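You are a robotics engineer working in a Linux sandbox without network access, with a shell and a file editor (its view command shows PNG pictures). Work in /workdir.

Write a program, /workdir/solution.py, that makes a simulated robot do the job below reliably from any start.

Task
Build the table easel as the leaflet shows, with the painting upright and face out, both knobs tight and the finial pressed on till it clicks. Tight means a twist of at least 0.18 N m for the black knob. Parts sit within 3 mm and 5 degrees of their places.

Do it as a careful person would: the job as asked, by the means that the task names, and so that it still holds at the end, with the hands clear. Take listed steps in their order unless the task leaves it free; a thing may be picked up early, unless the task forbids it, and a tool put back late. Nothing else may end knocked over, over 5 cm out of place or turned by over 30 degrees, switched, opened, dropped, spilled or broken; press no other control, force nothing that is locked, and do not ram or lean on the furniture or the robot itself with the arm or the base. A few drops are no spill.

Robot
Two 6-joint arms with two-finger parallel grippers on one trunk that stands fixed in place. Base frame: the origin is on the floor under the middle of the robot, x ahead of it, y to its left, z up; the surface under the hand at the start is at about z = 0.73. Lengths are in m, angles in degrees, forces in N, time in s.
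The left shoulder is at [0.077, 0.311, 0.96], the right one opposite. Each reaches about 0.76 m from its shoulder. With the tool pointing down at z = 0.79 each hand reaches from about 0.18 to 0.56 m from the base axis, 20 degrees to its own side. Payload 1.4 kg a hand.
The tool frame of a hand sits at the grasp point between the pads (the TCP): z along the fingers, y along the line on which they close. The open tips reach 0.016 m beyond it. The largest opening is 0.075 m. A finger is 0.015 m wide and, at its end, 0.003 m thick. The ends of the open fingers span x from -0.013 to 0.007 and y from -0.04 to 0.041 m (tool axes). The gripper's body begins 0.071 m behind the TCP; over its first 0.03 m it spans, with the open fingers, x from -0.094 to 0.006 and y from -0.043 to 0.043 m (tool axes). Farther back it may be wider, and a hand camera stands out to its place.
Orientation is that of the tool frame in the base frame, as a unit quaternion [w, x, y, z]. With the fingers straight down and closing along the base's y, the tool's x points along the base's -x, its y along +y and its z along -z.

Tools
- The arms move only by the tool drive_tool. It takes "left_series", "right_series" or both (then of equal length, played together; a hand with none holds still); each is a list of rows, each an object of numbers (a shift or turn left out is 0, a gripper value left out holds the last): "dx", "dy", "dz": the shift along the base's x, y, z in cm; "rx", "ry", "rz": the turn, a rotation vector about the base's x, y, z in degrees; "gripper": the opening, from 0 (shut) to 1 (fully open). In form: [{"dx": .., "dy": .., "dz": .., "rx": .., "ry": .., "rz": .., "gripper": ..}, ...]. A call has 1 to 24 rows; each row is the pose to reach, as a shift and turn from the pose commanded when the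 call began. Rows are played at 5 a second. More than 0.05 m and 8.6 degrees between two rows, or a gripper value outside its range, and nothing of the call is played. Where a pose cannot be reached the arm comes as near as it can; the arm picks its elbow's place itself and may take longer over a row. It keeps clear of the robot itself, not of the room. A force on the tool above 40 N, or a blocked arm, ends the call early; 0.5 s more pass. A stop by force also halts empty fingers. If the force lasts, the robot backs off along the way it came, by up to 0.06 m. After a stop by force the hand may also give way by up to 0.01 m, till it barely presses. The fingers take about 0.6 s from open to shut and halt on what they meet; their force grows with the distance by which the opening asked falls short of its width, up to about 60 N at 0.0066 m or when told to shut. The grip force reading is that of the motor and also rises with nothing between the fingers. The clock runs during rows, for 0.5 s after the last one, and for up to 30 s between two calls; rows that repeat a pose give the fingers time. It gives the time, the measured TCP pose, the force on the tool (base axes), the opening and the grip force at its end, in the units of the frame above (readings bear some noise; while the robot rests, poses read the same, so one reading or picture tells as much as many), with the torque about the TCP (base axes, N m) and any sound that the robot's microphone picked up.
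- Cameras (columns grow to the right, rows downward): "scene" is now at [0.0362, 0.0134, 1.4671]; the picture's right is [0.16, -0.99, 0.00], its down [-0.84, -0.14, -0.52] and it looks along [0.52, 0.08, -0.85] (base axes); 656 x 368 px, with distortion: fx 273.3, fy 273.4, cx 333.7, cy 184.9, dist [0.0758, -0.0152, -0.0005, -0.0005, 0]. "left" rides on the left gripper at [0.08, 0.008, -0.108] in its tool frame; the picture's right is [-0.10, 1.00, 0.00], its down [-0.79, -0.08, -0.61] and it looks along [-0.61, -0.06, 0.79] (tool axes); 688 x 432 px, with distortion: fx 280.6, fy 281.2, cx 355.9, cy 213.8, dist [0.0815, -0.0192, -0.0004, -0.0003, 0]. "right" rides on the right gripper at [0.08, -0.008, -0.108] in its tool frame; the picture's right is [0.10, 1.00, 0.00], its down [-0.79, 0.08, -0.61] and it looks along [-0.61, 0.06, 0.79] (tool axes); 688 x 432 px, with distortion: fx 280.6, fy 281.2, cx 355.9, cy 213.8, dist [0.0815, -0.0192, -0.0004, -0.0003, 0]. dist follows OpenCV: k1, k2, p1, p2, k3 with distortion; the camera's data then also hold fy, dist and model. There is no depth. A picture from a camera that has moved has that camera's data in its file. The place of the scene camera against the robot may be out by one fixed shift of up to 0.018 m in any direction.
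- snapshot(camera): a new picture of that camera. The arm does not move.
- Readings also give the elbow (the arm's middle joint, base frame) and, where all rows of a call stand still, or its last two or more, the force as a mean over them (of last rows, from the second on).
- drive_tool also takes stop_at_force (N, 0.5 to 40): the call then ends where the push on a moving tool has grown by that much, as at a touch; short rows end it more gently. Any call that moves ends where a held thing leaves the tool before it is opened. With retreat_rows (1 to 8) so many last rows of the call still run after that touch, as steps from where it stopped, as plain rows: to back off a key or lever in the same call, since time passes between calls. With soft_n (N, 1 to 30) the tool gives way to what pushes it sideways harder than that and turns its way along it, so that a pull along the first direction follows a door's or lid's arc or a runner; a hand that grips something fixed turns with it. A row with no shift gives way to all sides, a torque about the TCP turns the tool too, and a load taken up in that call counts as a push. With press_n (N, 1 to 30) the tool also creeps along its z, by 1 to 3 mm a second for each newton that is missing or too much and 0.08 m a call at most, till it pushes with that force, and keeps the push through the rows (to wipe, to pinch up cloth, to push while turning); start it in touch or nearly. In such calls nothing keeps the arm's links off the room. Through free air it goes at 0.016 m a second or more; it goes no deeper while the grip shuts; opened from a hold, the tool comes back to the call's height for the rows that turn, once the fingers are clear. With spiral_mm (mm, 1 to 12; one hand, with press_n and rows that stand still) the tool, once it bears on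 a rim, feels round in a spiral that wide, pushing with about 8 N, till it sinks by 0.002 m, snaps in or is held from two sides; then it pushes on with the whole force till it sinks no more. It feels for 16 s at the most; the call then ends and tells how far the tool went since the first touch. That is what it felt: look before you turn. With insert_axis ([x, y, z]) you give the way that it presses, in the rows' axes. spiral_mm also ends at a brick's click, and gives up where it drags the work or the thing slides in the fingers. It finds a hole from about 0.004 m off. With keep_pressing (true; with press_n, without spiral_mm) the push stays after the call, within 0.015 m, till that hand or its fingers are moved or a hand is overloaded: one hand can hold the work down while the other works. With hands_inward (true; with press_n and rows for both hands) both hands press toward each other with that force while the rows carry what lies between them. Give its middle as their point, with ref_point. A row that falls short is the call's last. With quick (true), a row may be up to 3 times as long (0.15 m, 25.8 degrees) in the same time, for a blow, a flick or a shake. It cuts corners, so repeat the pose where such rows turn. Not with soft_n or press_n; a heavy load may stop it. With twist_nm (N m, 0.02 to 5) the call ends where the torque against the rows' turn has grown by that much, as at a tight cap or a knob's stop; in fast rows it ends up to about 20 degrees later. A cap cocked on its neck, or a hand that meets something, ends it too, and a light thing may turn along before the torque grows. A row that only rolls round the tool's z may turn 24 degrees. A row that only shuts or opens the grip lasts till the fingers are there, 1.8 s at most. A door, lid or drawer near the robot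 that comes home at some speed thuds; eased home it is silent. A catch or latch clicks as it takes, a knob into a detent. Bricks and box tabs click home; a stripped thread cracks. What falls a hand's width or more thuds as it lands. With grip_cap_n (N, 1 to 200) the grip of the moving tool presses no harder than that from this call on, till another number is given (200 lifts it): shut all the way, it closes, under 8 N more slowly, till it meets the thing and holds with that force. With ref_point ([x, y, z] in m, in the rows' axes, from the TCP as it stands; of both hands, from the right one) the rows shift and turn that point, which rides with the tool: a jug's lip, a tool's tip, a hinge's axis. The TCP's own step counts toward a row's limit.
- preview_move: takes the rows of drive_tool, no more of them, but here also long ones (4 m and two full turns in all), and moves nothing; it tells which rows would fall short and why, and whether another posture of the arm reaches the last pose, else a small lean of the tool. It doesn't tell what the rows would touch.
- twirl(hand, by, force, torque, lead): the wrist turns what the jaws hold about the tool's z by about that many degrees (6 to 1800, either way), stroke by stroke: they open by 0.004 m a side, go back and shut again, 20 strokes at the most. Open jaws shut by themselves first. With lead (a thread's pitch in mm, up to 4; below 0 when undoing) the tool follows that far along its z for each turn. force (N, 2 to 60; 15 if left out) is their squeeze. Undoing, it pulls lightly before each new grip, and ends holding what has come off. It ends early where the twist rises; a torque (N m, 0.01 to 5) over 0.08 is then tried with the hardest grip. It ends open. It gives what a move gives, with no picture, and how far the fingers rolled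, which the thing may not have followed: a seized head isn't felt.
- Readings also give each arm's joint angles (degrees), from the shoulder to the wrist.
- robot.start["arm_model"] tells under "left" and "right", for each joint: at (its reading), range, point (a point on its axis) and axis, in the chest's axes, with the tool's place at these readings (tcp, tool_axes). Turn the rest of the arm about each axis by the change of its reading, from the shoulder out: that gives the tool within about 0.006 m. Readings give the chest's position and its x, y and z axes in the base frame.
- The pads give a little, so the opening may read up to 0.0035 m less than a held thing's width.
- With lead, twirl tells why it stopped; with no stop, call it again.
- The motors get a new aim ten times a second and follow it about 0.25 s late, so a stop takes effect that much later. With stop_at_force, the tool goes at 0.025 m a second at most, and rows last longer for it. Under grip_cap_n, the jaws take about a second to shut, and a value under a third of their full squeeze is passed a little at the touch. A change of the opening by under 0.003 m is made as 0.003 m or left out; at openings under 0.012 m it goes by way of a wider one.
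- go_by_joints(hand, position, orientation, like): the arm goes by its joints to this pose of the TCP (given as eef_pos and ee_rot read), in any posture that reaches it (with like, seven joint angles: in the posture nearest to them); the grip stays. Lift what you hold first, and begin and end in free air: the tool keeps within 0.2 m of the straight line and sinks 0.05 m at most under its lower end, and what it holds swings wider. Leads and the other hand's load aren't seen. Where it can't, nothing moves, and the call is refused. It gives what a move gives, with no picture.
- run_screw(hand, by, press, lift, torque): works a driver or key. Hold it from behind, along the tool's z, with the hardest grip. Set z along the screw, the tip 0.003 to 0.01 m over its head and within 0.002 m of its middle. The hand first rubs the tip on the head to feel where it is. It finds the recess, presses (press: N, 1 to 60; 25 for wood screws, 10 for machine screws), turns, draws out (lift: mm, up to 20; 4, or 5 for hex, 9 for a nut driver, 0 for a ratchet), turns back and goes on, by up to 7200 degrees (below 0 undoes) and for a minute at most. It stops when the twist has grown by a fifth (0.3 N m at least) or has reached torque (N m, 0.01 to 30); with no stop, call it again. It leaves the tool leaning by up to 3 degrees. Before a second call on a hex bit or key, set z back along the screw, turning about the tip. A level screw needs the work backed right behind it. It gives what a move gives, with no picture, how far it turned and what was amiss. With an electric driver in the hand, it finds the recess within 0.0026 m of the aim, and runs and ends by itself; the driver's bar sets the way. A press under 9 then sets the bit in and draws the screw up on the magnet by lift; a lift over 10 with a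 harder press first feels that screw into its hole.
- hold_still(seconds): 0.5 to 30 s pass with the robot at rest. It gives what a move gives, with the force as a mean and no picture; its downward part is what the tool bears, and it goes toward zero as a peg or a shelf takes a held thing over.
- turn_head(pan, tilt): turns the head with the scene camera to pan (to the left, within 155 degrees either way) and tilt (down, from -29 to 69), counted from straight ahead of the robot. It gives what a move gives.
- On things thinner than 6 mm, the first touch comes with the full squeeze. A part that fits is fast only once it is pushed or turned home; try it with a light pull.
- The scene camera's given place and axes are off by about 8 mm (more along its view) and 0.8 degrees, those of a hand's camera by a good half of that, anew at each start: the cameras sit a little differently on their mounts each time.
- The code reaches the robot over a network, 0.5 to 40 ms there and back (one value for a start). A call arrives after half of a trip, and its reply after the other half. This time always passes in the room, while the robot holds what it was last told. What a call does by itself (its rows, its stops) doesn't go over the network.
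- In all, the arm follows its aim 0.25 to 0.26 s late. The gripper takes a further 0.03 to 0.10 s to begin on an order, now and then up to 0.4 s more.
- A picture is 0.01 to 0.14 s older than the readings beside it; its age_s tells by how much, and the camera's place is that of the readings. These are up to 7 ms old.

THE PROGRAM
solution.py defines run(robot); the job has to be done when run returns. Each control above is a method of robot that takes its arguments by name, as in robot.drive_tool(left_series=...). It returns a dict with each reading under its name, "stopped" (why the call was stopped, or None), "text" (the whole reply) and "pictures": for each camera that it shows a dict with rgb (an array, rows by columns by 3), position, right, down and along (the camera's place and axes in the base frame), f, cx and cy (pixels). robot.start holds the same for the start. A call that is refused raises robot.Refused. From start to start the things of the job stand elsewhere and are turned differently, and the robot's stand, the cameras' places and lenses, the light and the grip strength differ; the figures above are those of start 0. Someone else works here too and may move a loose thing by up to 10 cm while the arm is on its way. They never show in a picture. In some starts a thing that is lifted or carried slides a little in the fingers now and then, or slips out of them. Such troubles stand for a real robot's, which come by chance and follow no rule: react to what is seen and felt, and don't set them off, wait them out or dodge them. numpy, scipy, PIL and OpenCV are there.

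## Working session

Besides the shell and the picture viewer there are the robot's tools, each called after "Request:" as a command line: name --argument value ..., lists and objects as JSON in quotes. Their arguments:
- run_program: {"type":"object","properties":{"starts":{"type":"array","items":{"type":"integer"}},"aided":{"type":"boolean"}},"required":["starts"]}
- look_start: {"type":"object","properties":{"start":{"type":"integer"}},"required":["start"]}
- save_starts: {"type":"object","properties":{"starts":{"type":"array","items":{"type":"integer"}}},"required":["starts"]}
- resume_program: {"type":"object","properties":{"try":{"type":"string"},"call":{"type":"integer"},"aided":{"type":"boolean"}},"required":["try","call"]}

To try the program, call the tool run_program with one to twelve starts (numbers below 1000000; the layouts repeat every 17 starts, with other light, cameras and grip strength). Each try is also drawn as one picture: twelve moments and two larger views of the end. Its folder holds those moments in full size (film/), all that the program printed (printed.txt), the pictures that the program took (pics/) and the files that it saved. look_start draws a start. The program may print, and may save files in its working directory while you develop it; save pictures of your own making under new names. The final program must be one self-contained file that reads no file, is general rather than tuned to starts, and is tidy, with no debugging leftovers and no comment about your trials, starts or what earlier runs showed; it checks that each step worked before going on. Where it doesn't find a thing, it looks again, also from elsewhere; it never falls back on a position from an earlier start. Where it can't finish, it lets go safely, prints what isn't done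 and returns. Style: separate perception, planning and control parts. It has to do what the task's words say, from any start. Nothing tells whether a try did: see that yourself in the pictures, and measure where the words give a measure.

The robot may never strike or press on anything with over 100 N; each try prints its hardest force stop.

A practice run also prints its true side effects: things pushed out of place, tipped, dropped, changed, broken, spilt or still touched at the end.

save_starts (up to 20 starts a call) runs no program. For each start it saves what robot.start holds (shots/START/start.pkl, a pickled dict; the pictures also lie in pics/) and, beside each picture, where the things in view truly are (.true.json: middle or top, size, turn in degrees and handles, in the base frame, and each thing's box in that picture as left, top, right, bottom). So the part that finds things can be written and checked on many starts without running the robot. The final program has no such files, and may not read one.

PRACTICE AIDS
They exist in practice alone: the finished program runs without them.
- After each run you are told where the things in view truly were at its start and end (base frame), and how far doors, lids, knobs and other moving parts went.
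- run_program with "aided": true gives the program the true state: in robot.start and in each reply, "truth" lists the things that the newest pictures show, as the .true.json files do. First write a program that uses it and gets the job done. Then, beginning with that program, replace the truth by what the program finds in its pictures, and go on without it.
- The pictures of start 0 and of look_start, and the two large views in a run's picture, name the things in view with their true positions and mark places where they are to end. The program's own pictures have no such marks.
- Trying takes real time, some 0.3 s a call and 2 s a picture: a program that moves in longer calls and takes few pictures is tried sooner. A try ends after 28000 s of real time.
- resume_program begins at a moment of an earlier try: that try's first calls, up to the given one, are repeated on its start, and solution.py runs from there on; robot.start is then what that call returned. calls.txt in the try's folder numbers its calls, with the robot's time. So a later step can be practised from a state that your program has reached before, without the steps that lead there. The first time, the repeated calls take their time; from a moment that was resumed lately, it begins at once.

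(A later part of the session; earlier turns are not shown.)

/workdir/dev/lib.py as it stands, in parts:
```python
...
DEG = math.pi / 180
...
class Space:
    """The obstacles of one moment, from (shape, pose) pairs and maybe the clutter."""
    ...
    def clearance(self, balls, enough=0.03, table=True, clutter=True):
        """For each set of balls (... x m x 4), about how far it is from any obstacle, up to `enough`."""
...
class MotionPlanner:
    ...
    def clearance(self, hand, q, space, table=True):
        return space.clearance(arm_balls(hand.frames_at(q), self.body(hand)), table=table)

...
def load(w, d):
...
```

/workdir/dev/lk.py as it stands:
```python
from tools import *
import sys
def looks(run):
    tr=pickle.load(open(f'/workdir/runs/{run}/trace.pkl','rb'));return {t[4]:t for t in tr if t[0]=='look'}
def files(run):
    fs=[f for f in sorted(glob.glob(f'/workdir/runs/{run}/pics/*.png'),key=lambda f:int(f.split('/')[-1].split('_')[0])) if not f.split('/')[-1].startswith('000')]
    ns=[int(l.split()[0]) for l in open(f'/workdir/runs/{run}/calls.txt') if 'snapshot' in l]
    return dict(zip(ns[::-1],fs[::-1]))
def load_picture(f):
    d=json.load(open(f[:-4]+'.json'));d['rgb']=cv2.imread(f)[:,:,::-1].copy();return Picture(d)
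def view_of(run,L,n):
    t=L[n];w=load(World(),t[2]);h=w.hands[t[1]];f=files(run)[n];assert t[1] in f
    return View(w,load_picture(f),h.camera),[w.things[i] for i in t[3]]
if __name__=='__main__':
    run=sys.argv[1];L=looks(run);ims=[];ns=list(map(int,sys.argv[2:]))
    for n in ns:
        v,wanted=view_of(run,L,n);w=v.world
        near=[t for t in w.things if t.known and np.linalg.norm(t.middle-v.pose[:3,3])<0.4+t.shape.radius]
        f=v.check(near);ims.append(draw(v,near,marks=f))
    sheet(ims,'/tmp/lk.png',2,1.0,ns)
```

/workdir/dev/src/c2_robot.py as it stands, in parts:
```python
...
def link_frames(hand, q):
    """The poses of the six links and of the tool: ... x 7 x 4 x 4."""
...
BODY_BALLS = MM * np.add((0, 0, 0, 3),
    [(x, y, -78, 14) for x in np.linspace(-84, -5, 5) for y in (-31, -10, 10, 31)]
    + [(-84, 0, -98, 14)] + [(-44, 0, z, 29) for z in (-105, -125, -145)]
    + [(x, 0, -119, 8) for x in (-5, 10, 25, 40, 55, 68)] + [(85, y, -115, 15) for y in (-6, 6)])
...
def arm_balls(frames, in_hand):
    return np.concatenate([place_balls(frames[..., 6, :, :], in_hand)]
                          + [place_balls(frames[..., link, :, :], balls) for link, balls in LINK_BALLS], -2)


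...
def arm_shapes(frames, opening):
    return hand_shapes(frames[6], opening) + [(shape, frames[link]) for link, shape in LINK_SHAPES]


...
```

```bash
cd /workdir/dev; cat > aa2.py <<'E'
from lk import *
tr=pickle.load(open('/workdir/runs/035_start83/trace.pkl','rb'))
q={}
for t in tr:
    if t[0]=='move' and t[7]['clock']<893: q[t[1]]=t[5];print(t[1],t[7]['clock'],(t[5]/DEG).round()) if t[7]['clock']>875 else 0
q['left']=np.array([43.72,20.92,109.22,-3.6,37.04,-5.22])*DEG
F={h:link_frames(h,q[h]) for h in q}
for h in F: print(h,(F[h][:,:3,3]*1e3).round().tolist())
for a,b in (('left','right'),('right','left')):
    B=arm_balls(F[a],BODY_BALLS);sh=arm_shapes(F[b],0.03)
    for k,s in enumerate(sh):
        g=Space([s]).clearance(B[:,None],0.2,table=False);print(a,'ball',g.argmin(),'of',len(B),(B[g.argmin()]*1e3).round(),'to',b,k,round(g.min()*1e3))
E
python aa2.py; sed -n '150,174p' src/c2_robot.py; grep -h "meet the" ../runs/0[23]*/printed.txt | cut -c1-150 | sed -E 's/out of reach.*can//' | tail -14
```

```text
left 877.5 [ 49.  47. 109. -55.  28. -85.]
right 884.7 [ 26.  61.  59.  -4.  35. 101.]
left [[60.0, 300.0, 960.0], [74.0, 286.0, 960.0], [143.0, 221.0, 1207.0], [306.0, 65.0, 1095.0], [349.0, 24.0, 1050.0], [349.0, 24.0, 1050.0], [300.0, -110.0, 954.0]]
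right [[60.0, -300.0, 960.0], [78.0, -291.0, 960.0], [286.0, -191.0, 1088.0], [504.0, -87.0, 1017.0], [564.0, -58.0, 984.0], [564.0, -58.0, 984.0], [545.0, 112.0, 966.0]]
left ball 11 of 45 [ 360.  -58. 1007.   17.] to right 0 110
left ball 19 of 45 [346. -42. 974.  17.] to right 1 103
left ball 19 of 45 [346. -42. 974.  17.] to right 2 106
left ball 34 of 45 [ 380.   -6. 1108.   46.] to right 3 35
left ball 3 of 45 [ 373.  -74. 1040.   17.] to right 4 141
left ball 11 of 45 [ 360.  -58. 1007.   17.] to right 5 45
left ball 3 of 45 [ 373.  -74. 1040.   17.] to right 6 18
left ball 1 of 45 [ 336.  -73. 1057.   17.] to right 7 24
right ball 39 of 45 [ 429. -123. 1063.   44.] to left 0 3
right ball 44 of 45 [ 286. -191. 1088.   70.] to left 1 13
right ball 39 of 45 [ 429. -123. 1063.   44.] to left 2 2
right ball 40 of 45 [ 465. -106. 1041.   44.] to left 3 66
right ball 40 of 45 [ 465. -106. 1041.   44.] to left 4 31
right ball 37 of 45 [ 359. -156. 1108.   44.] to left 5 52
right ball 37 of 45 [ 359. -156. 1108.   44.] to left 6 94
right ball 0 of 45 [588.  13. 916.  17.] to left 7 200


def place_balls(T, balls):
    """Balls (m x 4) moved by one pose or many: ... x m x 4."""
    centres = balls[:, :3] @ np.swapaxes(T[..., :3, :3], -1, -2) + T[..., None, :3, 3]
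    return np.concatenate([centres, np.broadcast_to(balls[:, 3:], centres.shape[:-1] + (1,))], -1)


def arm_balls(frames, in_hand):
    return np.concatenate([place_balls(frames[..., 6, :, :], in_hand)]
                          + [place_balls(frames[..., link, :, :], balls) for link, balls in LINK_BALLS], -2)


def hand_shapes(tool, opening):
    """The (shape, pose) pairs of a hand: its two fingers, its body and its camera."""
    fingers = [(FINGER_SHAPES[side], tool @ shift(y=side * opening / 2)) for side in (1, -1)]
    return fingers + [(HAND_SHAPE, tool), (CAMERA_SHAPE, tool)]


def arm_shapes(frames, opening):
    return hand_shapes(frames[6], opening) + [(shape, frames[link]) for link, shape in LINK_SHAPES]


MOUNT = Shape().block(400, 900, 700, 885, -40)
TRUNK = Shape().block(110, 110, 885, 1400).block(200, 200, 1380, 1560)
right knob: the left arm was stopped: : row 5 (row 5: the arm would meet the robot's body; short by 0.00
right knob: the left arm was stopped: : row 11 (row 11: the arm would meet the robot's body; short by 0.
base: the right arm was stopped: : row 7 (row 7: the arm would meet the robot's body; short by 0.006 m a
ledge: the left arm was stopped: : row 4 (row 4: the arm would meet the other arm; short by 0.037 m and 
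ledge: the left arm was stopped: : row 2 (row 2: the arm would meet the other arm; short by 0.014 m and 
ledge: the left arm was stopped: : row 2 (row 2: the arm would meet the other arm; short by 0.012 m and 
ledge: the left arm was stopped: : row 3 (row 3: the arm would meet the other arm; short by 0.013 m and 
ledge: the left arm was stopped: : row 1 (row 1: the arm would meet the other arm; short by 0.007 m and 
ledge: the left arm was stopped: : row 1 (row 1: the arm would meet the other arm; short by 0.007 m and 
```

```bash
cd /workdir/dev; wc src/*.py; cat build.py; cat ed.py; ls ../runs | tail -8
```

```text
   131    433   3045 src/a_geometry.py
   176    996   8309 src/b_shapes.py
   189   1293   9655 src/c1_parts.py
   174   1301   8165 src/c2_robot.py
    46    250   2041 src/c3_steps.py
   252   1534  12981 src/d_edges.py
    47    374   2831 src/e_colours.py
   266   1315  11400 src/f1_world.py
   332   2003  18216 src/f2_view.py
   384   2563  22456 src/g_finder.py
    87    497   4225 src/h_space.py
   218   1398  11998 src/i_motion.py
   356   2448  21297 src/j_routes.py
    87    549   5322 src/j_site.py
   159    931   8459 src/k_rig.py
   212   1214  11735 src/l1_skills.py
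   120    547   6051 src/l2_scouting.py
   510   2656  25020 src/m_fitting.py
   163    769   8010 src/n_job.py
  3909  23071 201216 total
"""build.py: lib.py only | build.py exp.py [cp.pkl]: dev solution | build.py final: clean solution"""
import glob,sys,py_compile,os,zlib,base64
os.chdir('/workdir/dev')
src=''.join(open(f).read().rstrip('\n')+'\n\n\n' for f in sorted(glob.glob('src/*.py'))).rstrip('\n')+'\n'
tail='\n\n'+open('devtail.py').read()
open('lib.py','w').write(src+tail);py_compile.compile('lib.py',doraise=True)
a=sys.argv[1:]
if a==['final']:
    import re
    out=''.join(l for l in src.splitlines(True) if not l.rstrip().endswith('# DEV'))
    out=re.sub(r'\n\n\n(?=    )','\n\n',out);out=re.sub(r'\n{4,}','\n\n\n',out)
elif a:
    cp=[f for f in a if f.endswith('.pkl')]
    out=src+tail+'\nRESUME=%r\n'%(base64.b64encode(zlib.compress(open(cp[0],'rb').read())) if cp else None)+''.join('\n\n'+open(f).read() for f in a if f.endswith('.py'))
if a: open('../solution.py','w').write(out);py_compile.compile('../solution.py',doraise=True)
print(src.count('\n'),'lines')
def sub(f,a,b,n=1):
    s=open('/workdir/dev/src/'+f).read(); assert s.count(a)>=1,(f,a); assert n==0 or s.count(a)==n,(f,a,s.count(a)); open('/workdir/dev/src/'+f,'w').write(s.replace(a,b))
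def cut(f,a,b,new):
    """replace from marker a up to (not including) marker b"""
    s=open('/workdir/dev/src/'+f).read(); assert s.count(a)==1,(f,a,s.count(a)); i=s.index(a); j=len(s) if b is None else s.index(b,i+len(a)); open('/workdir/dev/src/'+f,'w').write(s[:i]+new+s[j:])
034_start64
034_start65
034_start76
034_start80
035_start75
035_start81
035_start82
035_start83
```

```bash
cd /workdir/dev; cat src/n_job.py
```

```text
# ======================================================================
# Control, part 6: the whole job
# ======================================================================

class Job:
    TRIES = 10
    # How far (mm) a part may seem to be off along its axes. Across a hole or a bar it has no room to be off at all.
    LIMITS = {"peg": (6, 6, 1.7), "painting": (1.6, 4.5, 2.5)}

    def __init__(self, robot):
        self.world = World()
        self.rig, self.planner = Rig(robot, self.world), SitePlanner(self.world)
        self.handling = Handling(self.world, self.rig, self.planner)
        self.scouting = Scouting(self.handling)
        self.base, self.site, self.last_places, self.done = self.world.one("base"), None, [], set()

    def is_home(self, step):
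        if step.kind.name in ("knob", "finial"):
            return self.world.at(step).fast
        return np.all(np.abs(self.world.misplacement(step)) / MM < self.LIMITS.get(step.kind.name, (6, 6, 2.3)))

    def stand_base(self, step):
        """Sets the base where the arms reach all of the easel."""
        if self.site is None:
            self.site = self.planner.site()
        off = step_between(self.site, self.base.pose)
        if self.base.holder or np.linalg.norm(off[:3]) > 8 * MM or np.linalg.norm(off[3:]) > 4 * DEG:
            self.handling.put_down(self.base, self.handling.bring(self.base, resting(self.site, step.kind)))
        self.base.place = step

    def choose(self, spare, goal):
        for thing in spare:
            self.handling.examine(thing)
        return self.planner.easiest(spare, goal)[0] if len(spare) > 1 else spare[0]

    def look_at(self, step):
        """Looks anew at a part that sits in the easel; tells whether it is seen there."""
        thing, seen = self.world.at(step), set()
        self.world.loosen(thing, thing.surprises)
        for hand in self.world.hands.values():
            fitting = Fitting(self.handling, step, thing, hand)
            with contextlib.suppress(Setback):
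                fitting.inspect(0.45 * MM if step.kind.name == "peg" else 0.8 * MM)
            seen |= fitting.seen
        if thing not in seen:
            fitting.is_gone(step.travel)
        note("LOOK AT", step.name, thing in seen, thing in fitting.seen, self.world.misplacement(step) / MM)  # DEV
        return thing in seen | fitting.seen

    def mend(self, step, fitting):
        """Pushes a part along if it has only slid, and else takes it anew."""
        thing, way = self.world.at(step), way_home(self.world, step)
        if self.is_home(step):
            return
        if abs(way @ step.kind.slide) > 0.6 * np.linalg.norm(way) and len(self.planner.failures) < 2:
            with contextlib.suppress(OutOfReach):
                return Nudging(self.handling, step, thing).run()
        if step.kind.name == "painting" and self.world.one("holder").place:
            raise OutOfReach(thing)
        hand, tool, width = self.planner.best_finisher(thing)
        self.handling.seize(hand, thing, tool, width)
        fitting(self.handling, step, thing).run(is_in=True)

    def fit(self, step):
        """Fits a step's part, or sets right one that is in but not at its place."""
        thing, fitting = self.world.at(step), FITTINGS.get(step.kind.name, Fitting)
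        if not thing:
            spare = [thing for thing in self.world.all(step.kind.name) if not thing.place]
            goal = goal_of(step, self.base.pose @ EASEL)
            thing = next((thing for thing in spare if thing.holder), None) or self.choose(spare, goal)
            self.world.relabel(thing, inverse(self.handling.bring(thing, goal)) @ goal.pose)
            checkpoint(self.rig, "holding " + step.name, site=self.site)  # DEV
            fitting(self.handling, step, thing).run()
        if fitting is not Threading and not self.is_home(step):
            self.look_at(step)
            self.mend(step, fitting)
        if fitting is Threading and not thing.fast:
            checkpoint(self.rig, "threaded", site=self.site)  # DEV
            Tightening(self.handling, step, thing).run()
        if not self.is_home(step):
            if np.linalg.norm(self.world.misplacement(step) * (1, 1, 0) * (1 - step.kind.slide)) > 15 * MM:
                self.world.put(thing, thing.pose, spread(1, 1), None, thing)
                thing.place = None
            raise Setback(f"the {step.name} is not at its place")

    def recover(self, setback):
        """Notes what has failed, and forgets a thing that is not where it was believed to be."""
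        if self.handling.attempt and not isinstance(setback, Slipped):
            self.planner.failures.append(self.handling.attempt)
        self.handling.attempt = None
        thing = setback.thing if isinstance(setback, Missing) else None
        hand = thing and thing.holder
        if hand and not isinstance(setback, Slipped) and abs(hand.opening - thing.width) < 4.5 * MM:
            self.handling.shake(hand, 3, 5)
        elif thing is self.base or thing and not (thing.place and (thing.place in self.done or self.look_at(thing.place))):
            self.last_places = [thing.middle]
            if hand:
                self.world.forget(thing)
                self.handling.open_and_withdraw(hand, thing.width)
            self.scouting.park_hands()
            self.world.forget(thing)
            thing.place = thing.place if thing is self.base else None

    def work_at(self, step):
        """Does a step, if need be in several tries."""
        setback, self.planner.failures = None, []
        for _ in range(self.TRIES):
            note("STEP", step.name)  # DEV
            try:
                if setback:
                    self.recover(setback)
                self.scouting.catch_up(self.last_places)
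                (self.fit if step.hosts else self.stand_base)(step)
                self.done.add(step)
                checkpoint(self.rig, step.name, site=self.site)  # DEV
                return
            except Setback as trouble:
                setback = trouble
                print(f"{step.name}: {setback}")
                note("SETBACK", setback)  # DEV
        if not (self.world.at(step) and self.base.known):
            raise setback

    def look_back(self, step):
        """Looks again at a part that only friction keeps at its place, and sets it right if it has crept."""
        self.look_at(step)
        if not self.is_home(step):
            self.work_at(step)
            if np.linalg.norm(self.world.misplacement(step)) > 3 * MM:
                self.done.discard(step)

    def build(self):
        for step in STEPS:
            if step in self.done or STEPS.index(step) >= UPTO: continue  # DEV
            self.work_at(step)
            if step.name in ("right peg", "right collar", "left knob", "right knob", "finial"):
                for earlier in STEPS:
                    if earlier.kind.name == "peg" or earlier.kind.name == "painting" and step is STEPS[-1]:
                        self.look_back(earlier)

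    def let_go(self):
        """Puts down whatever a hand still holds, and takes both hands clear."""
        for thing in self.world.things:
            if thing.holder:
                space = self.planner.space(without=thing)
                route = self.planner.by_table(thing.kind, self.planner.takers(thing, space), {}, space)
                if route:
                    self.handling.put_down(thing, route.pose)
        self.scouting.park_hands()

    def run(self):
        for stage in (self.build, self.let_go):
            try:
                stage()
            except Exception as trouble:
                traceback.print_exc(file=__import__("sys").stdout) if not isinstance(trouble, Setback) else None  # DEV
                print(f"Giving up: {trouble}")
        undone = [step.name for step in STEPS if step not in self.done]
        print("Not done: " + ", ".join(undone) if undone else "The easel is built.")


def run(robot):
    Job(robot).run()
```

```bash
cd /workdir/dev; cat src/h_space.py src/i_motion.py src/l1_skills.py
```

```text
# ======================================================================
# Planning, part 1: obstacles and grasps
# ======================================================================

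class Space:
    """The obstacles of one moment, from (shape, pose) pairs and maybe the clutter."""

    def __init__(self, placed, clutter=None):
        self.solids, self.clutter = [], clutter
        for shape, T in placed:
            for solid in shape.solids:
                corners, normals = apply(T, solid.corners), solid.planes[:, :3] @ T[:3, :3].T
                self.solids.append((corners.min(0), corners.max(0), normals.T.astype(np.float32),
                                    (solid.planes[:, 3] - normals @ T[:3, 3]).astype(np.float32)))

    def clearance(self, balls, enough=0.03, table=True, clutter=True):
        """For each set of balls (... x m x 4), about how far it is from any obstacle, up to `enough`."""
        flat = balls.reshape(-1, 4).astype(np.float32)
        x, y, z, r = np.ascontiguousarray(flat.T)
        gap = np.minimum(z - r - TABLE_Z, enough) if table else np.full(len(r), enough)
        if clutter and self.clutter:
            gap = np.minimum(gap, self.clutter.gaps(x, y, z) - r)
        reach = r + enough
        lows, highs = (x - reach, y - reach, z - reach), (x + reach, y + reach, z + reach)
        least, most = np.array([a.min(initial=9) for a in lows]), np.array([a.max(initial=-9) for a in highs])
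        for low, high, normals, offsets in self.solids:
            if np.any(least > high) or np.any(most < low):
                continue
            near = np.flatnonzero((lows[2] < high[2]) & (lows[1] < high[1]) & (highs[1] > low[1]))
            near = near[(lows[0][near] < high[0]) & (highs[0][near] > low[0]) & (highs[2][near] > low[2])]
            gap[near] = np.minimum(gap[near], (flat[near, :3] @ normals + offsets).max(1, initial=-9) - r[near])
        return gap.reshape(balls.shape[:-1]).min(-1)


@dataclass(eq=False)
class Grasps:
    """Parallel arrays: the tool's pose in the part's axes, the width gripped, and a cost."""
    tool: np.ndarray
    width: np.ndarray
    cost: np.ndarray

    def __len__(self):
        return len(self.cost)

    def pick(self, which):
        return Grasps(self.tool[which], self.width[which], self.cost[which])

    def costing(self, cost):
        """Those with a finite cost, cheapest first."""
        return Grasps(self.tool, self.width, cost).pick(np.argsort(cost)[:np.isfinite(cost).sum()])

    @property
    def traits(self):
        return np.c_[self.tool[:, :3, 3] / 0.03, self.tool[:, :3, 2] / 0.35, self.tool[:, :3, 1] / 0.5]

    def variety(self, count):
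        """Some of the cheapest ones, no two of them much alike."""
        return self.pick(np.array(distinct(self.traits, -self.cost, 1.0, count), int))

    def moved(self, motions):
        """Each of them after each of the motions."""
        tools = (motions[None] @ self.tool[:, None]).reshape(-1, 4, 4)
        return Grasps(tools, np.repeat(self.width, len(motions)), np.repeat(self.cost, len(motions)))


# Where on the pad a grip's middle may lie (x and z in mm), and at what cost.
PAD_SPOTS = ((-5, 2, 0.0), (-3, 7, 0.25), (-1, 10.5, 0.7), (0, 13, 1.1), (3, 12.8, 1.3))


@functools.cache
def grasps_of(kind):
    """All the ways in which a hand can hold that kind of part."""
    tools, widths, costs = [], [], []
    own = Space([(kind.shape, np.eye(4))])
    for middle, axis, width, cost in kind.grips:
        start = frame(axis, X if abs(axis[2]) > 0.9 else Z, np.multiply(middle, MM))
        for flip, (x, z, pad_cost) in itertools.product((1,) if kind.is_round and axis[2] == 0 else (1, -1), PAD_SPOTS):
            around = np.array([start @ turn_z(a) @ turn_x(flip * 90 * DEG) @ turn_y(90 * DEG) @ at_mm(-x, 0, -z)
                               for a in np.arange(0, 360, 7.5) * DEG])
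            balls = place_balls(around, hand_balls((width + 8) * MM))
            fits = own.clearance(balls, table=False) > 2 * MM
            tools += list(around[fits])
            widths += [width * MM] * fits.sum()
            costs += [cost + pad_cost] * fits.sum()
    return Grasps(np.array(tools), np.array(widths), np.array(costs))


# ======================================================================
# Planning, part 2: paths, and places from which to look
# ======================================================================

PARKED = np.array([-23, 0, 92, 78, 90, -20]) * DEG
RAISED = np.array([0, -20, 85, 55, 90, 0]) * DEG
JOINT_REACH = np.array([0.45, 0.5, 0.4, 0.28, 0.22, 0.13])
LEEWAY = 18 * MM
CLOSE_RANGE, FAR_RANGE = (0.13, 0.27), (0.22, 0.42)


class Setback(Exception):
    """Something did not go as planned; the message tells what."""


class Stopped(Setback):
    """The robot has ended a call early."""


class OutOfReach(Setback):
    def __init__(self, thing):
        super().__init__(f"no hand can reach the {thing.place.name}")


class Missing(Setback):
    def __init__(self, thing, what="is not where it was"):
        super().__init__(f"the {thing.kind.name} {what}")
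        self.thing = thing


class Slipped(Missing):
    def __init__(self, thing):
        super().__init__(thing, "slipped out of the fingers")


def join_trees(ends, targets, advance):
    """Grows a tree of ways from each end toward the targets, till they meet; gives the whole way."""
    trees = [[[end]] for end in ends]

    def grow(tree, target):
        way = tree[np.linalg.norm(([way[-1] for way in tree] - target) * JOINT_REACH, axis=1).argmin()]
        tree.append(way + [advance(way[-1], target)])
        return tree[-1]

    for k, target in enumerate([ends[1], *targets]):
        first = grow(trees[k % 2], target)
        second = grow(trees[1 - k % 2], first[-1])
        if second[-1] is first[-1]:
            return (first + second[-2::-1])[::1 - 2 * (k % 2)]
    return None


def straightened(way, is_free):
    """Leaves out corners of a way, and draws the others in."""
    way = list(way)
    for share in (0.5, 0.25, 0.25, 0.0):
        k = 1
        while k < len(way) - 1:
            if is_free(way[k - 1], way[k + 1]):
                del way[k]
                continue
            for pull in ((way[k - 1] + way[k + 1]) / 2, way[k - 1], way[k + 1]) if share else ():
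                corner = way[k] + share * (pull - way[k])
                if is_free(way[k - 1], corner) and is_free(corner, way[k + 1]):
                    way[k] = corner
            k += 1
    return np.array(way)


class MotionPlanner:
    def __init__(self, world):
        self.world = world
        self.random = np.random.default_rng(0)

    def space(self, without=None, arm=None, more=()):
        """The room and all things at rest, maybe without one of them and with one arm and its load."""
        things = [thing for thing in self.world.things if thing.known and thing is not without and thing.holder in (None, arm)]
        placed = self.world.room + [(thing.shape, thing.pose) for thing in things] + list(more)
        return Space(placed + (arm_shapes(arm.frames, arm.opening) if arm else []), self.world.clutter)

    def body(self, hand):
        """The balls of a hand and of what it holds."""
        held = self.world.held_by(hand)
        return np.concatenate([hand_balls(hand.opening)] + ([place_balls(held.local, held.kind.balls)] if held else []))

    def clearance(self, hand, q, space, table=True):
        return space.clearance(arm_balls(hand.frames_at(q), self.body(hand)), table=table)

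    def detours(self, hand, start, goal, count):
        """Postures to go by: the two ends lifted and drawn back, and others between and around them."""
        normal = self.random.normal
        tools = tool_at(hand.name, np.array([start, goal]))[self.random.integers(2, size=count)]
        back = np.abs(normal(size=(count, 1))) * 0.06 * tools[:, :3, 2]
        aside = np.c_[normal(size=(count, 2)) * 0.04, np.abs(normal(size=count)) * 0.2]
        tools[:, :3, 3] += aside * self.random.random((count, 1)) - back
        between = start + self.random.random((count, 1)) * (goal - start)
        between += self.random.random((count, 1)) * (RAISED - between) * (0, 1, 1, 0.5, 0.5, 0) + normal(size=(count, 6)) * 18 * DEG
        postures = np.r_[joints_for(hand.name, tools), between]
        return self.random.permutation(postures[joint_room(postures) > 3 * DEG])

    def path(self, hand, goal):
        """Postures between which the arm can go straight to the goal, clear of everything, or None."""
        if not np.all(np.isfinite(goal)):
            raise Setback(f"the {hand.name} arm cannot reach that far")
        space = self.space(arm=self.world.other(hand))
        ends = np.array([hand.q, goal])
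        at_ends = self.clearance(hand, ends, space)

        def advance(a, b, leeway):
            """The farthest posture on the straight way from a to b that the arm gets to."""
            postures = np.linspace(a, b, 2 + int(np.abs(a - b) @ JOINT_REACH / 0.012))
            away = np.linalg.norm((postures[:, None] - ends) * JOINT_REACH, axis=2)
            needed = np.minimum((at_ends - 1.5 * MM + 5 * leeway * away).min(1), leeway)
            for k in range(0, len(postures), 14):
                blocked = self.clearance(hand, postures[k:k + 14], space) <= needed[k:k + 14]
                if blocked.any():
                    return postures[max(k + blocked.argmax() - 3, 0)]
            return b

        for count, leeway in ((40, 1.5 * LEEWAY), (150, LEEWAY), (200, 0.7 * LEEWAY), (300, 0.45 * LEEWAY)):
            way = join_trees(ends, self.detours(hand, *ends, count), functools.partial(advance, leeway=leeway))
            if way is not None:
                return straightened(way, lambda a, b: advance(a, b, leeway) is b)[1:]
        return None

    def way_out(self, hand, length):
        """The pose to which an open hand best draws back from what it has let go."""
        tool, space = hand.pose, self.space(arm=self.world.other(hand))
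        x, _, z = tool[:3, :3].T
        ways = unit([-z, -z + 0.5 * x, -z - 0.5 * x, -z + 0.6 * Z, -z + 2 * Z, Z])
        for share in (1, 0.7, 0.45):
            tools = np.array([[shift(*way * share * length * t) @ tool for t in (0.2, 0.4, 0.7, 1)] for way in ways])
            good = np.flatnonzero(joint_room(hand.rough_joints(tools)).min(1) > min(2 * DEG, joint_room(hand.q) - 0.7 * DEG))
            if len(good):
                gaps = space.clearance(arm_balls(hand.frames_for(tools[good]), self.body(hand)), 0.01)
                return tools[good[np.argmax(gaps.min(1) + 0.2 * gaps.mean(1) + 1.5 * MM * (good == 0))], -1]
        return tool

    def in_the_way(self, hand, tools):
        """Whether the other arm is too near to where this one would be with its tool at some poses."""
        other, frames = self.world.other(hand), hand.frames_for(np.array(tools))
        balls = arm_balls(frames[np.isfinite(frames).all((1, 2, 3))], self.body(hand))
        return Space(arm_shapes(other.frames, other.opening)).clearance(balls, table=False).min(initial=1) < LEEWAY

    def outlooks(self, hand, focus, space, distances, count):
        """Free postures, unlike each other, in which the hand's camera has the focus in plain sight."""
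        tries = 6000
        toward = unit(self.random.normal(size=(tries, 3)))
        toward[:, 2] = np.abs(toward[:, 2])
        distance = self.random.uniform(*distances, (tries, 1))
        aside = np.c_[self.random.uniform(-0.5, 0.5, tries), self.random.uniform(-0.5, -0.1, tries), np.ones(tries)]
        cameras = frame(-toward, self.random.normal(size=(tries, 3)), focus + toward * distance) @ inverse(frame(aside, X))
        postures = hand.rough_joints(cameras @ inverse(hand.camera.local))
        good = np.flatnonzero(joint_room(postures) > 5 * DEG)[:900]
        sight = focus + toward[good, None] * np.linspace(0.045, distance[good, 0], 10, axis=1)[..., None]
        good = good[space.clearance(np.concatenate([sight, np.zeros(sight.shape[:2] + (1,))], 2), clutter=False) > 3 * MM]
        good = good[self.clearance(hand, postures[good], space) > 1.4 * LEEWAY] if len(good) else good
        effort = distance[good, 0] + 0.05 * np.linalg.norm((postures[good] - hand.q) * JOINT_REACH, axis=1)
        return postures[good[distinct(toward[good], -effort, 0.3, count)]]

    def judge_view(self, hand, posture, judge):
        """What a judge makes of the view that a hand's camera would have in a posture, and a factor for the way there."""
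        now, hand.q = hand.q, posture
        view = View(self.world, hand.lens, hand.camera)
        view.aim(spread(0.7, 0.15))
        verdict, hand.q = judge(view), now
        return verdict, 1 + 0.3 * np.linalg.norm((posture - now) * JOINT_REACH)

    def best_outlook(self, hand, nodes, foci, doubt, space):
        """The posture whose picture of the nodes would leave the least doubt(covariance), and that doubt."""
        def rated(posture):
            return posture, math.prod(self.judge_view(hand, posture, lambda view: doubt(view.promise(nodes))))

        best = rated(hand.q)
        for focus, distances in itertools.product(foci, (CLOSE_RANGE, FAR_RANGE)):
            best = min([best, *map(rated, self.outlooks(hand, focus, space, distances, 14))], key=lambda pair: pair[1])
            if best[1] < 0.9 * MM:
                break
        return best

    def best_close_look(self, thing):
        """The hand and the new posture whose picture would best tell which way round a part lies, or None."""
        longest = np.diag(np.ptp(thing.shape.skin, axis=0))[np.ptp(thing.shape.skin, axis=0).argmax()]
        foci, best = apply(thing.pose, thing.shape.heart + np.outer((-0.45, 0, 0.45), longest)), (2.0, None)
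        for hand, focus in itertools.product(self.world.hands.values(), foci):
            for posture in self.outlooks(hand, focus, self.space(arm=self.world.other(hand)), CLOSE_RANGE, 8):
                amount, effort = self.judge_view(hand, posture, lambda view: view.telling(thing))
                best = max(best, (amount / effort * (effort > 1.03), (hand, posture)), key=lambda pair: pair[0])
        return best[1]

    def sight(self, lens, camera, unseen, points):
        """How well (0 to 1) a camera at that pose sees each point, and from which direction."""
        local = apply(inverse(camera), points)
        way, distance = unit(camera[:3, 3] - points), np.linalg.norm(local, axis=1)
        pixels = lens.project(local)
        seen = (local[:, 2] > 0.05) & lens.inside(pixels, 20) & ~unseen.take(lens.index_of(pixels))
        for thing in self.world.things:
            if thing.known and apply(thing.pose, thing.shape.corners)[:, 2].max() > TABLE_Z + 0.045:
                back = inverse(thing.pose)
                seen &= ~thing.shape.hides(apply(back, camera[:3, 3]), apply(back, points))
        return seen * np.clip(way[:, 2] / 0.8, 0, 1) * np.minimum(0.3 / distance, 1) ** 2, way

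    def best_overview(self, hand, points, shots):
        """The posture whose picture adds the most to what the shots show of some points, and how much that is."""
        earlier = [self.sight(shot.picture, shot.pose, shot.unseen, points) for shot in shots]
        fingers = grown(hand.lens.silhouette(hand_shapes(inverse(hand.camera.local), hand.opening)[:3]), 12)

        def gain(posture):
            quality, way = self.sight(hand.lens, hand.frames_at(posture)[6] @ hand.camera.local, fingers, points)
            for seen, before in earlier:
                quality = quality * (1 - seen * (0.5 + 0.5 * np.exp(-np.sum((way - before) ** 2, 1) / 0.4 ** 2)))
            return quality.sum() / (1 + 0.15 * np.linalg.norm((posture - hand.q) * JOINT_REACH))

        need = np.prod([1 - 0.6 * seen for seen, _ in earlier], 0) * np.exp(-np.linalg.norm(points - hand.shoulder.pose[:3, 3], axis=1) / 0.15)
        space = self.space(arm=self.world.other(hand))
        postures = [posture for focus in self.random.choice(points, 4, p=need / need.sum())
                    for posture in self.outlooks(hand, focus, space, FAR_RANGE, 30)]
        return max(((posture, gain(posture)) for posture in postures), key=lambda pair: pair[1], default=(None, 0.0))
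# ======================================================================
# Control, part 2: looking, taking, passing and putting down
# ======================================================================

class Handling:
    def __init__(self, world, rig, planner):
        self.world, self.rig, self.planner = world, rig, planner
        self.attempt, self.in_view, self.easel_misses = None, set(), 0

    def make_room(self, hand, tools):
        """Takes the other arm away if it is too near to some poses of this one's tool."""
        other = self.world.other(hand)
        if not self.world.held_by(other) and self.planner.in_the_way(hand, tools):
            self.park(other)

    def go(self, hand, posture, opening=None):
        """Takes a hand to a posture; the other arm makes room if it has to."""
        other = self.world.other(hand)
        self.make_room(hand, hand.frames_at(posture)[6:])
        path = self.planner.path(hand, posture)
        if path is None and not self.world.held_by(other):
            self.park(other)
            path = self.planner.path(hand, posture)
        if path is None:
            raise Setback(f"the {hand.name} arm has no free way")
        self.rig.travel(hand, path, opening)
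        self.shake(hand)

    def park(self, hand):
        """Takes a hand out of the way, after the other one if that blocks it."""
        for mover in (hand, self.world.other(hand), hand):
            if np.abs(hand.q - PARKED).max() < 5 * DEG:
                return
            path = self.planner.path(mover, PARKED)
            if path is not None:
                self.rig.travel(mover, path)
                self.shake(mover)

    def shake(self, hand, shift_mm=0.3, turn_deg=0.5):
        """What a hand holds may have shifted a little in its fingers."""
        thing = self.world.held_by(hand)
        if thing:
            self.world.loosen(thing, thing.slipping(shift_mm, turn_deg))

    def close_on(self, hand, thing, tool, width):
        """Grips a part that lies between the fingers, which centre it and square it up."""
        off = step_between(hand.pose, thing.pose @ tool) * (1, 0, 1, 0, 1, 0)
        self.rig.grip(hand, max(0.0, width - thing.kind.squeeze))
        note("  grip", hand.opening, width, self.rig.reply[hand.name + "_finger_force"])  # DEV
        if not -4.5 * MM < hand.opening - width < 2.5 * MM:
            self.open_and_withdraw(hand, width + 5 * MM)
            raise Missing(thing)
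        self.world.put(thing, hand.pose @ nudge(off) @ inverse(tool), np.zeros((6, 6)), hand, hand)
        self.shake(hand, 0.9, 1.6)
        thing.place, thing.width, thing.fast, hand.load = None, width, False, thing.kind.mass

    def stir(self, thing):
        """Whatever lies near a part that is taken or put down may shift a little."""
        for other in self.world.things:
            if other.known and other.parent is None and np.linalg.norm(other.middle - thing.middle) < other.shape.radius + thing.shape.radius:
                self.world.loosen(other, 0.3 ** 2 * other.surprises)

    def observe(self, hand, wanted=()):
        """Updates the belief from a new picture of a hand's camera; gives the view and the merit of each thing in it."""
        view = View(self.world, self.rig.picture(hand.name), hand.camera)
        TRACE.append(("look", hand.name, dump(self.world), [self.world.things.index(t) for t in wanted], self.rig.robot.count))  # DEV
        before = [inverse(view.pose) @ t.pose for t in wanted]  # DEV
        if self.world.doubt(hand.camera, hand)[1, 1] > (0.4 * MM) ** 2:
            view.match_fingers()
        found = view.check([thing for thing in self.world.things if thing in wanted
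                            or thing.known and np.linalg.norm(thing.middle - view.pose[:3, 3]) < 0.4 + thing.shape.radius])
        note("  look", hand.name, "#%d" % self.rig.robot.count, len(found), "bad:", [t.kind.name for t in found if not found[t]], [(t.kind.name, found.get(t) and round(float(found[t]), 2), six(step_between(b, inverse(view.pose) @ t.pose))) for t, b in zip(wanted, before)])  # DEV
        return view, found

    def watch_easel(self, matches):
        """The easel has moved if several pictures in a row show few of its parts where they are believed to be."""
        if len(matches) > 2:
            self.easel_misses = self.easel_misses + 1 if np.mean(matches) < 0.3 else 0
        if self.easel_misses > 2:
            self.easel_misses = 0
            raise Missing(self.world.one("base"))

    def look(self, hand, wanted=()):
        """Gives those of the wanted things that a new picture shows where they are believed to be."""
        view, found = self.observe(hand, wanted)
        self.watch_easel([bool(found[thing]) for thing in found if thing.place])
        for thing in found:
            is_due = found[thing] if thing.kind.name == "painting" else thing in wanted and not thing.parent
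            if is_due and len(thing.other_ways) and view.turn_right_way_round(thing) and thing in wanted:
                self.attempt = None
                raise Setback(f"the {thing.kind.name} is another way round than it seemed")
        self.in_view = set(found)
        return {thing for thing in wanted if found.get(thing)}

    def examine(self, thing):
        """Looks at a loose part from where its telling details show, till it is clear which way round it lies."""
        for _ in range(3):
            outlook = len(thing.other_ways) and self.planner.best_close_look(thing)
            if not outlook:
                return
            self.go(*outlook)
            self.world.loosen(thing, on_a_level(thing.pose, 0.7, 0.5, 0.3, 0.5))
            view, found = self.observe(outlook[0], [thing])
            note("  examine", thing.kind.name, "%.1f" % view.telling(thing))  # DEV
            if not (view.turn_right_way_round(thing) or found.get(thing)):
                raise Missing(thing)

    def reach(self, hand, goal):
        """Takes the tool along its own axis to a pose; backs off and comes again if it lands too far off."""
        aim = goal
        for tolerance in (1.5 * MM, 2 * MM, 2.5 * MM, math.inf):
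            self.rig.line(hand, aim, 0.04)
            miss = step_between(goal, hand.pose)[:3]
            note("  reach", six(step_between(goal, hand.pose)))  # DEV
            if np.linalg.norm(miss * (1, 0.6, 1)) < tolerance:
                break
            aim = aim @ shift(*np.clip(-0.4 * miss, -MM, MM))
            self.rig.line(hand, goal @ shift(z=min(miss[2], 0) - 16 * MM))
            if miss[2] < -6 * MM:
                raise Stopped(f"the {hand.name} hand has met something")

    def seize(self, hand, thing, tool, width):
        """Brings the fingers round a part, looking twice on the way, and shuts them."""
        self.attempt = hand, thing.pose @ tool
        self.go(hand, hand.joints_to_reach(thing.pose @ tool @ shift(z=-BACK_OFF)), self.planner.opening_round(hand, thing, tool, width))
        for back in (BACK_OFF, 0.6 * BACK_OFF):
            if not thing.parent:
                self.world.loosen(thing, on_a_level(thing.pose, 0.7, 0.5, 0.3, 0.5))
            if not self.look(hand, [thing]) and (thing in self.in_view or not thing.place):
                raise Setback(f"the {thing.place.name} is not seen clearly") if thing.place else Missing(thing)
            self.rig.line(hand, thing.pose @ tool @ shift(z=0.4 * BACK_OFF - back))
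        self.reach(hand, thing.pose @ tool)
        self.close_on(hand, thing, tool, width)

    def take(self, hand, thing, grasp):
        """Takes a part from where it rests, or from the other hand."""
        giver, held_before = thing.holder, thing.width
        self.seize(hand, thing, grasp.tool[0], grasp.width[0])
        if giver:
            self.open_and_withdraw(giver, held_before)
        else:
            self.stir(thing)
            self.rig.line(hand, shift(*resting(thing.pose, thing.kind).clear) @ hand.pose)
        self.look(hand, [thing])

    def open_and_withdraw(self, hand, width):
        self.rig.grip(hand, width + LEAVING_SLACK)
        hand.load = 0.0
        self.rig.line(hand, self.planner.way_out(hand, BACK_OFF))
        if self.planner.clearance(hand, hand.q, self.planner.space()) < 5 * MM:
            self.rig.line(hand, self.planner.way_out(hand, BACK_OFF / 2))

    def pass_over(self, thing, route):
        giver = thing.holder
        self.go(giver, giver.joints_to_reach(route.pose @ inverse(thing.local)))
        self.look(giver, [thing])
        self.take(self.world.other(giver), thing, route.next_grasp)

    def put_down(self, thing, spot):
        hand = thing.holder
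        self.attempt = hand, spot @ inverse(thing.local)
        self.make_room(hand, [spot @ inverse(thing.local)])
        self.go(hand, hand.joints_to_reach(shift(z=0.03) @ spot @ inverse(thing.local)))
        self.look(hand, [thing])
        self.rig.line(hand, shift(z=8 * MM) @ spot @ inverse(thing.local))
        self.rig.line(hand, shift(z=-2.5 * MM) @ spot @ inverse(thing.local), 0.02, free=False)
        off = step_between(pose(None, thing.middle), pose(None, thing.middle) @ pose(thing.pose[:3, :3] @ spot[:3, :3].T))
        x, y, _ = thing.middle - apply(spot, thing.shape.middle)
        T = shift(x, y) @ spot @ turn(spot[2, :3] * off[5])
        note("  put down", six(step_between(T, thing.pose)))  # DEV
        self.stir(thing)
        self.world.put(thing, T, on_a_level(T, 2, 2, 0.5, 0.3))
        self.open_and_withdraw(hand, thing.width)
        if not self.look(hand, [thing]):
            raise Missing(thing)

    def shove(self, hand, thing, start, end):
        """Pushes or drags a part with the shut fingertips; afterward it has to be found anew."""
        self.attempt, tip = (hand, start), (start @ FINGERTIP)[:3, 3]
        spot = apply(inverse(thing.pose), tip)
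        self.park(self.world.other(hand))
        self.go(hand, hand.joints_to_reach(shift(z=0.03) @ start), FULL_OPENING)
        self.world.loosen(thing, on_a_level(thing.pose, 0.7, 0.5, 0.3, 0.5))
        if not self.look(hand, [thing]):
            raise Missing(thing)
        start, end = shift(*apply(thing.pose, spot) - tip) @ np.array([start, end])
        self.rig.line(hand, shift(z=0.018) @ start, opening=0.0)
        self.rig.line(hand, start, 0.03, free=False)
        self.rig.line(hand, end, 0.03, free=False)
        self.rig.line(hand, shift(z=0.03) @ blend(start, end, 0.85), via=[blend(start, end, 0.85)], free=False)
        self.rig.grip(hand, FULL_OPENING / 2)
        self.stir(thing)
        self.attempt = None
        raise Missing(thing, "had to be pushed within reach")

    def bring(self, thing, goal):
        """Gets the part into a hand that can put it at the goal; gives the look-alike pose that it will have there."""
        for _ in range(7):
            _, route = self.planner.easiest([thing], goal)
            note(" route", thing.kind.name, "%.1f" % route.cost, route.hand.name, route.then, *([(route.grasp.tool[0, :3, 3] * 1e3).round(), route.grasp.tool[0, :3, 2].round(2), route.grasp.tool[0, :3, 1].round(2)] if route.grasp else []), route.pose[..., :3, 3].round(3).tolist())  # DEV
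            if route.then == "shove":
                self.shove(route.hand, thing, *route.pose)
            elif not thing.holder:
                self.park(self.world.other(route.hand))
                self.take(route.hand, thing, route.grasp)
            elif route.then == "other hand":
                self.pass_over(thing, route)
            elif route.then == "table":
                self.put_down(thing, route.pose)
            else:
                return route.pose
        raise Setback(f"no way was found to hold the {thing.kind.name} right")
```

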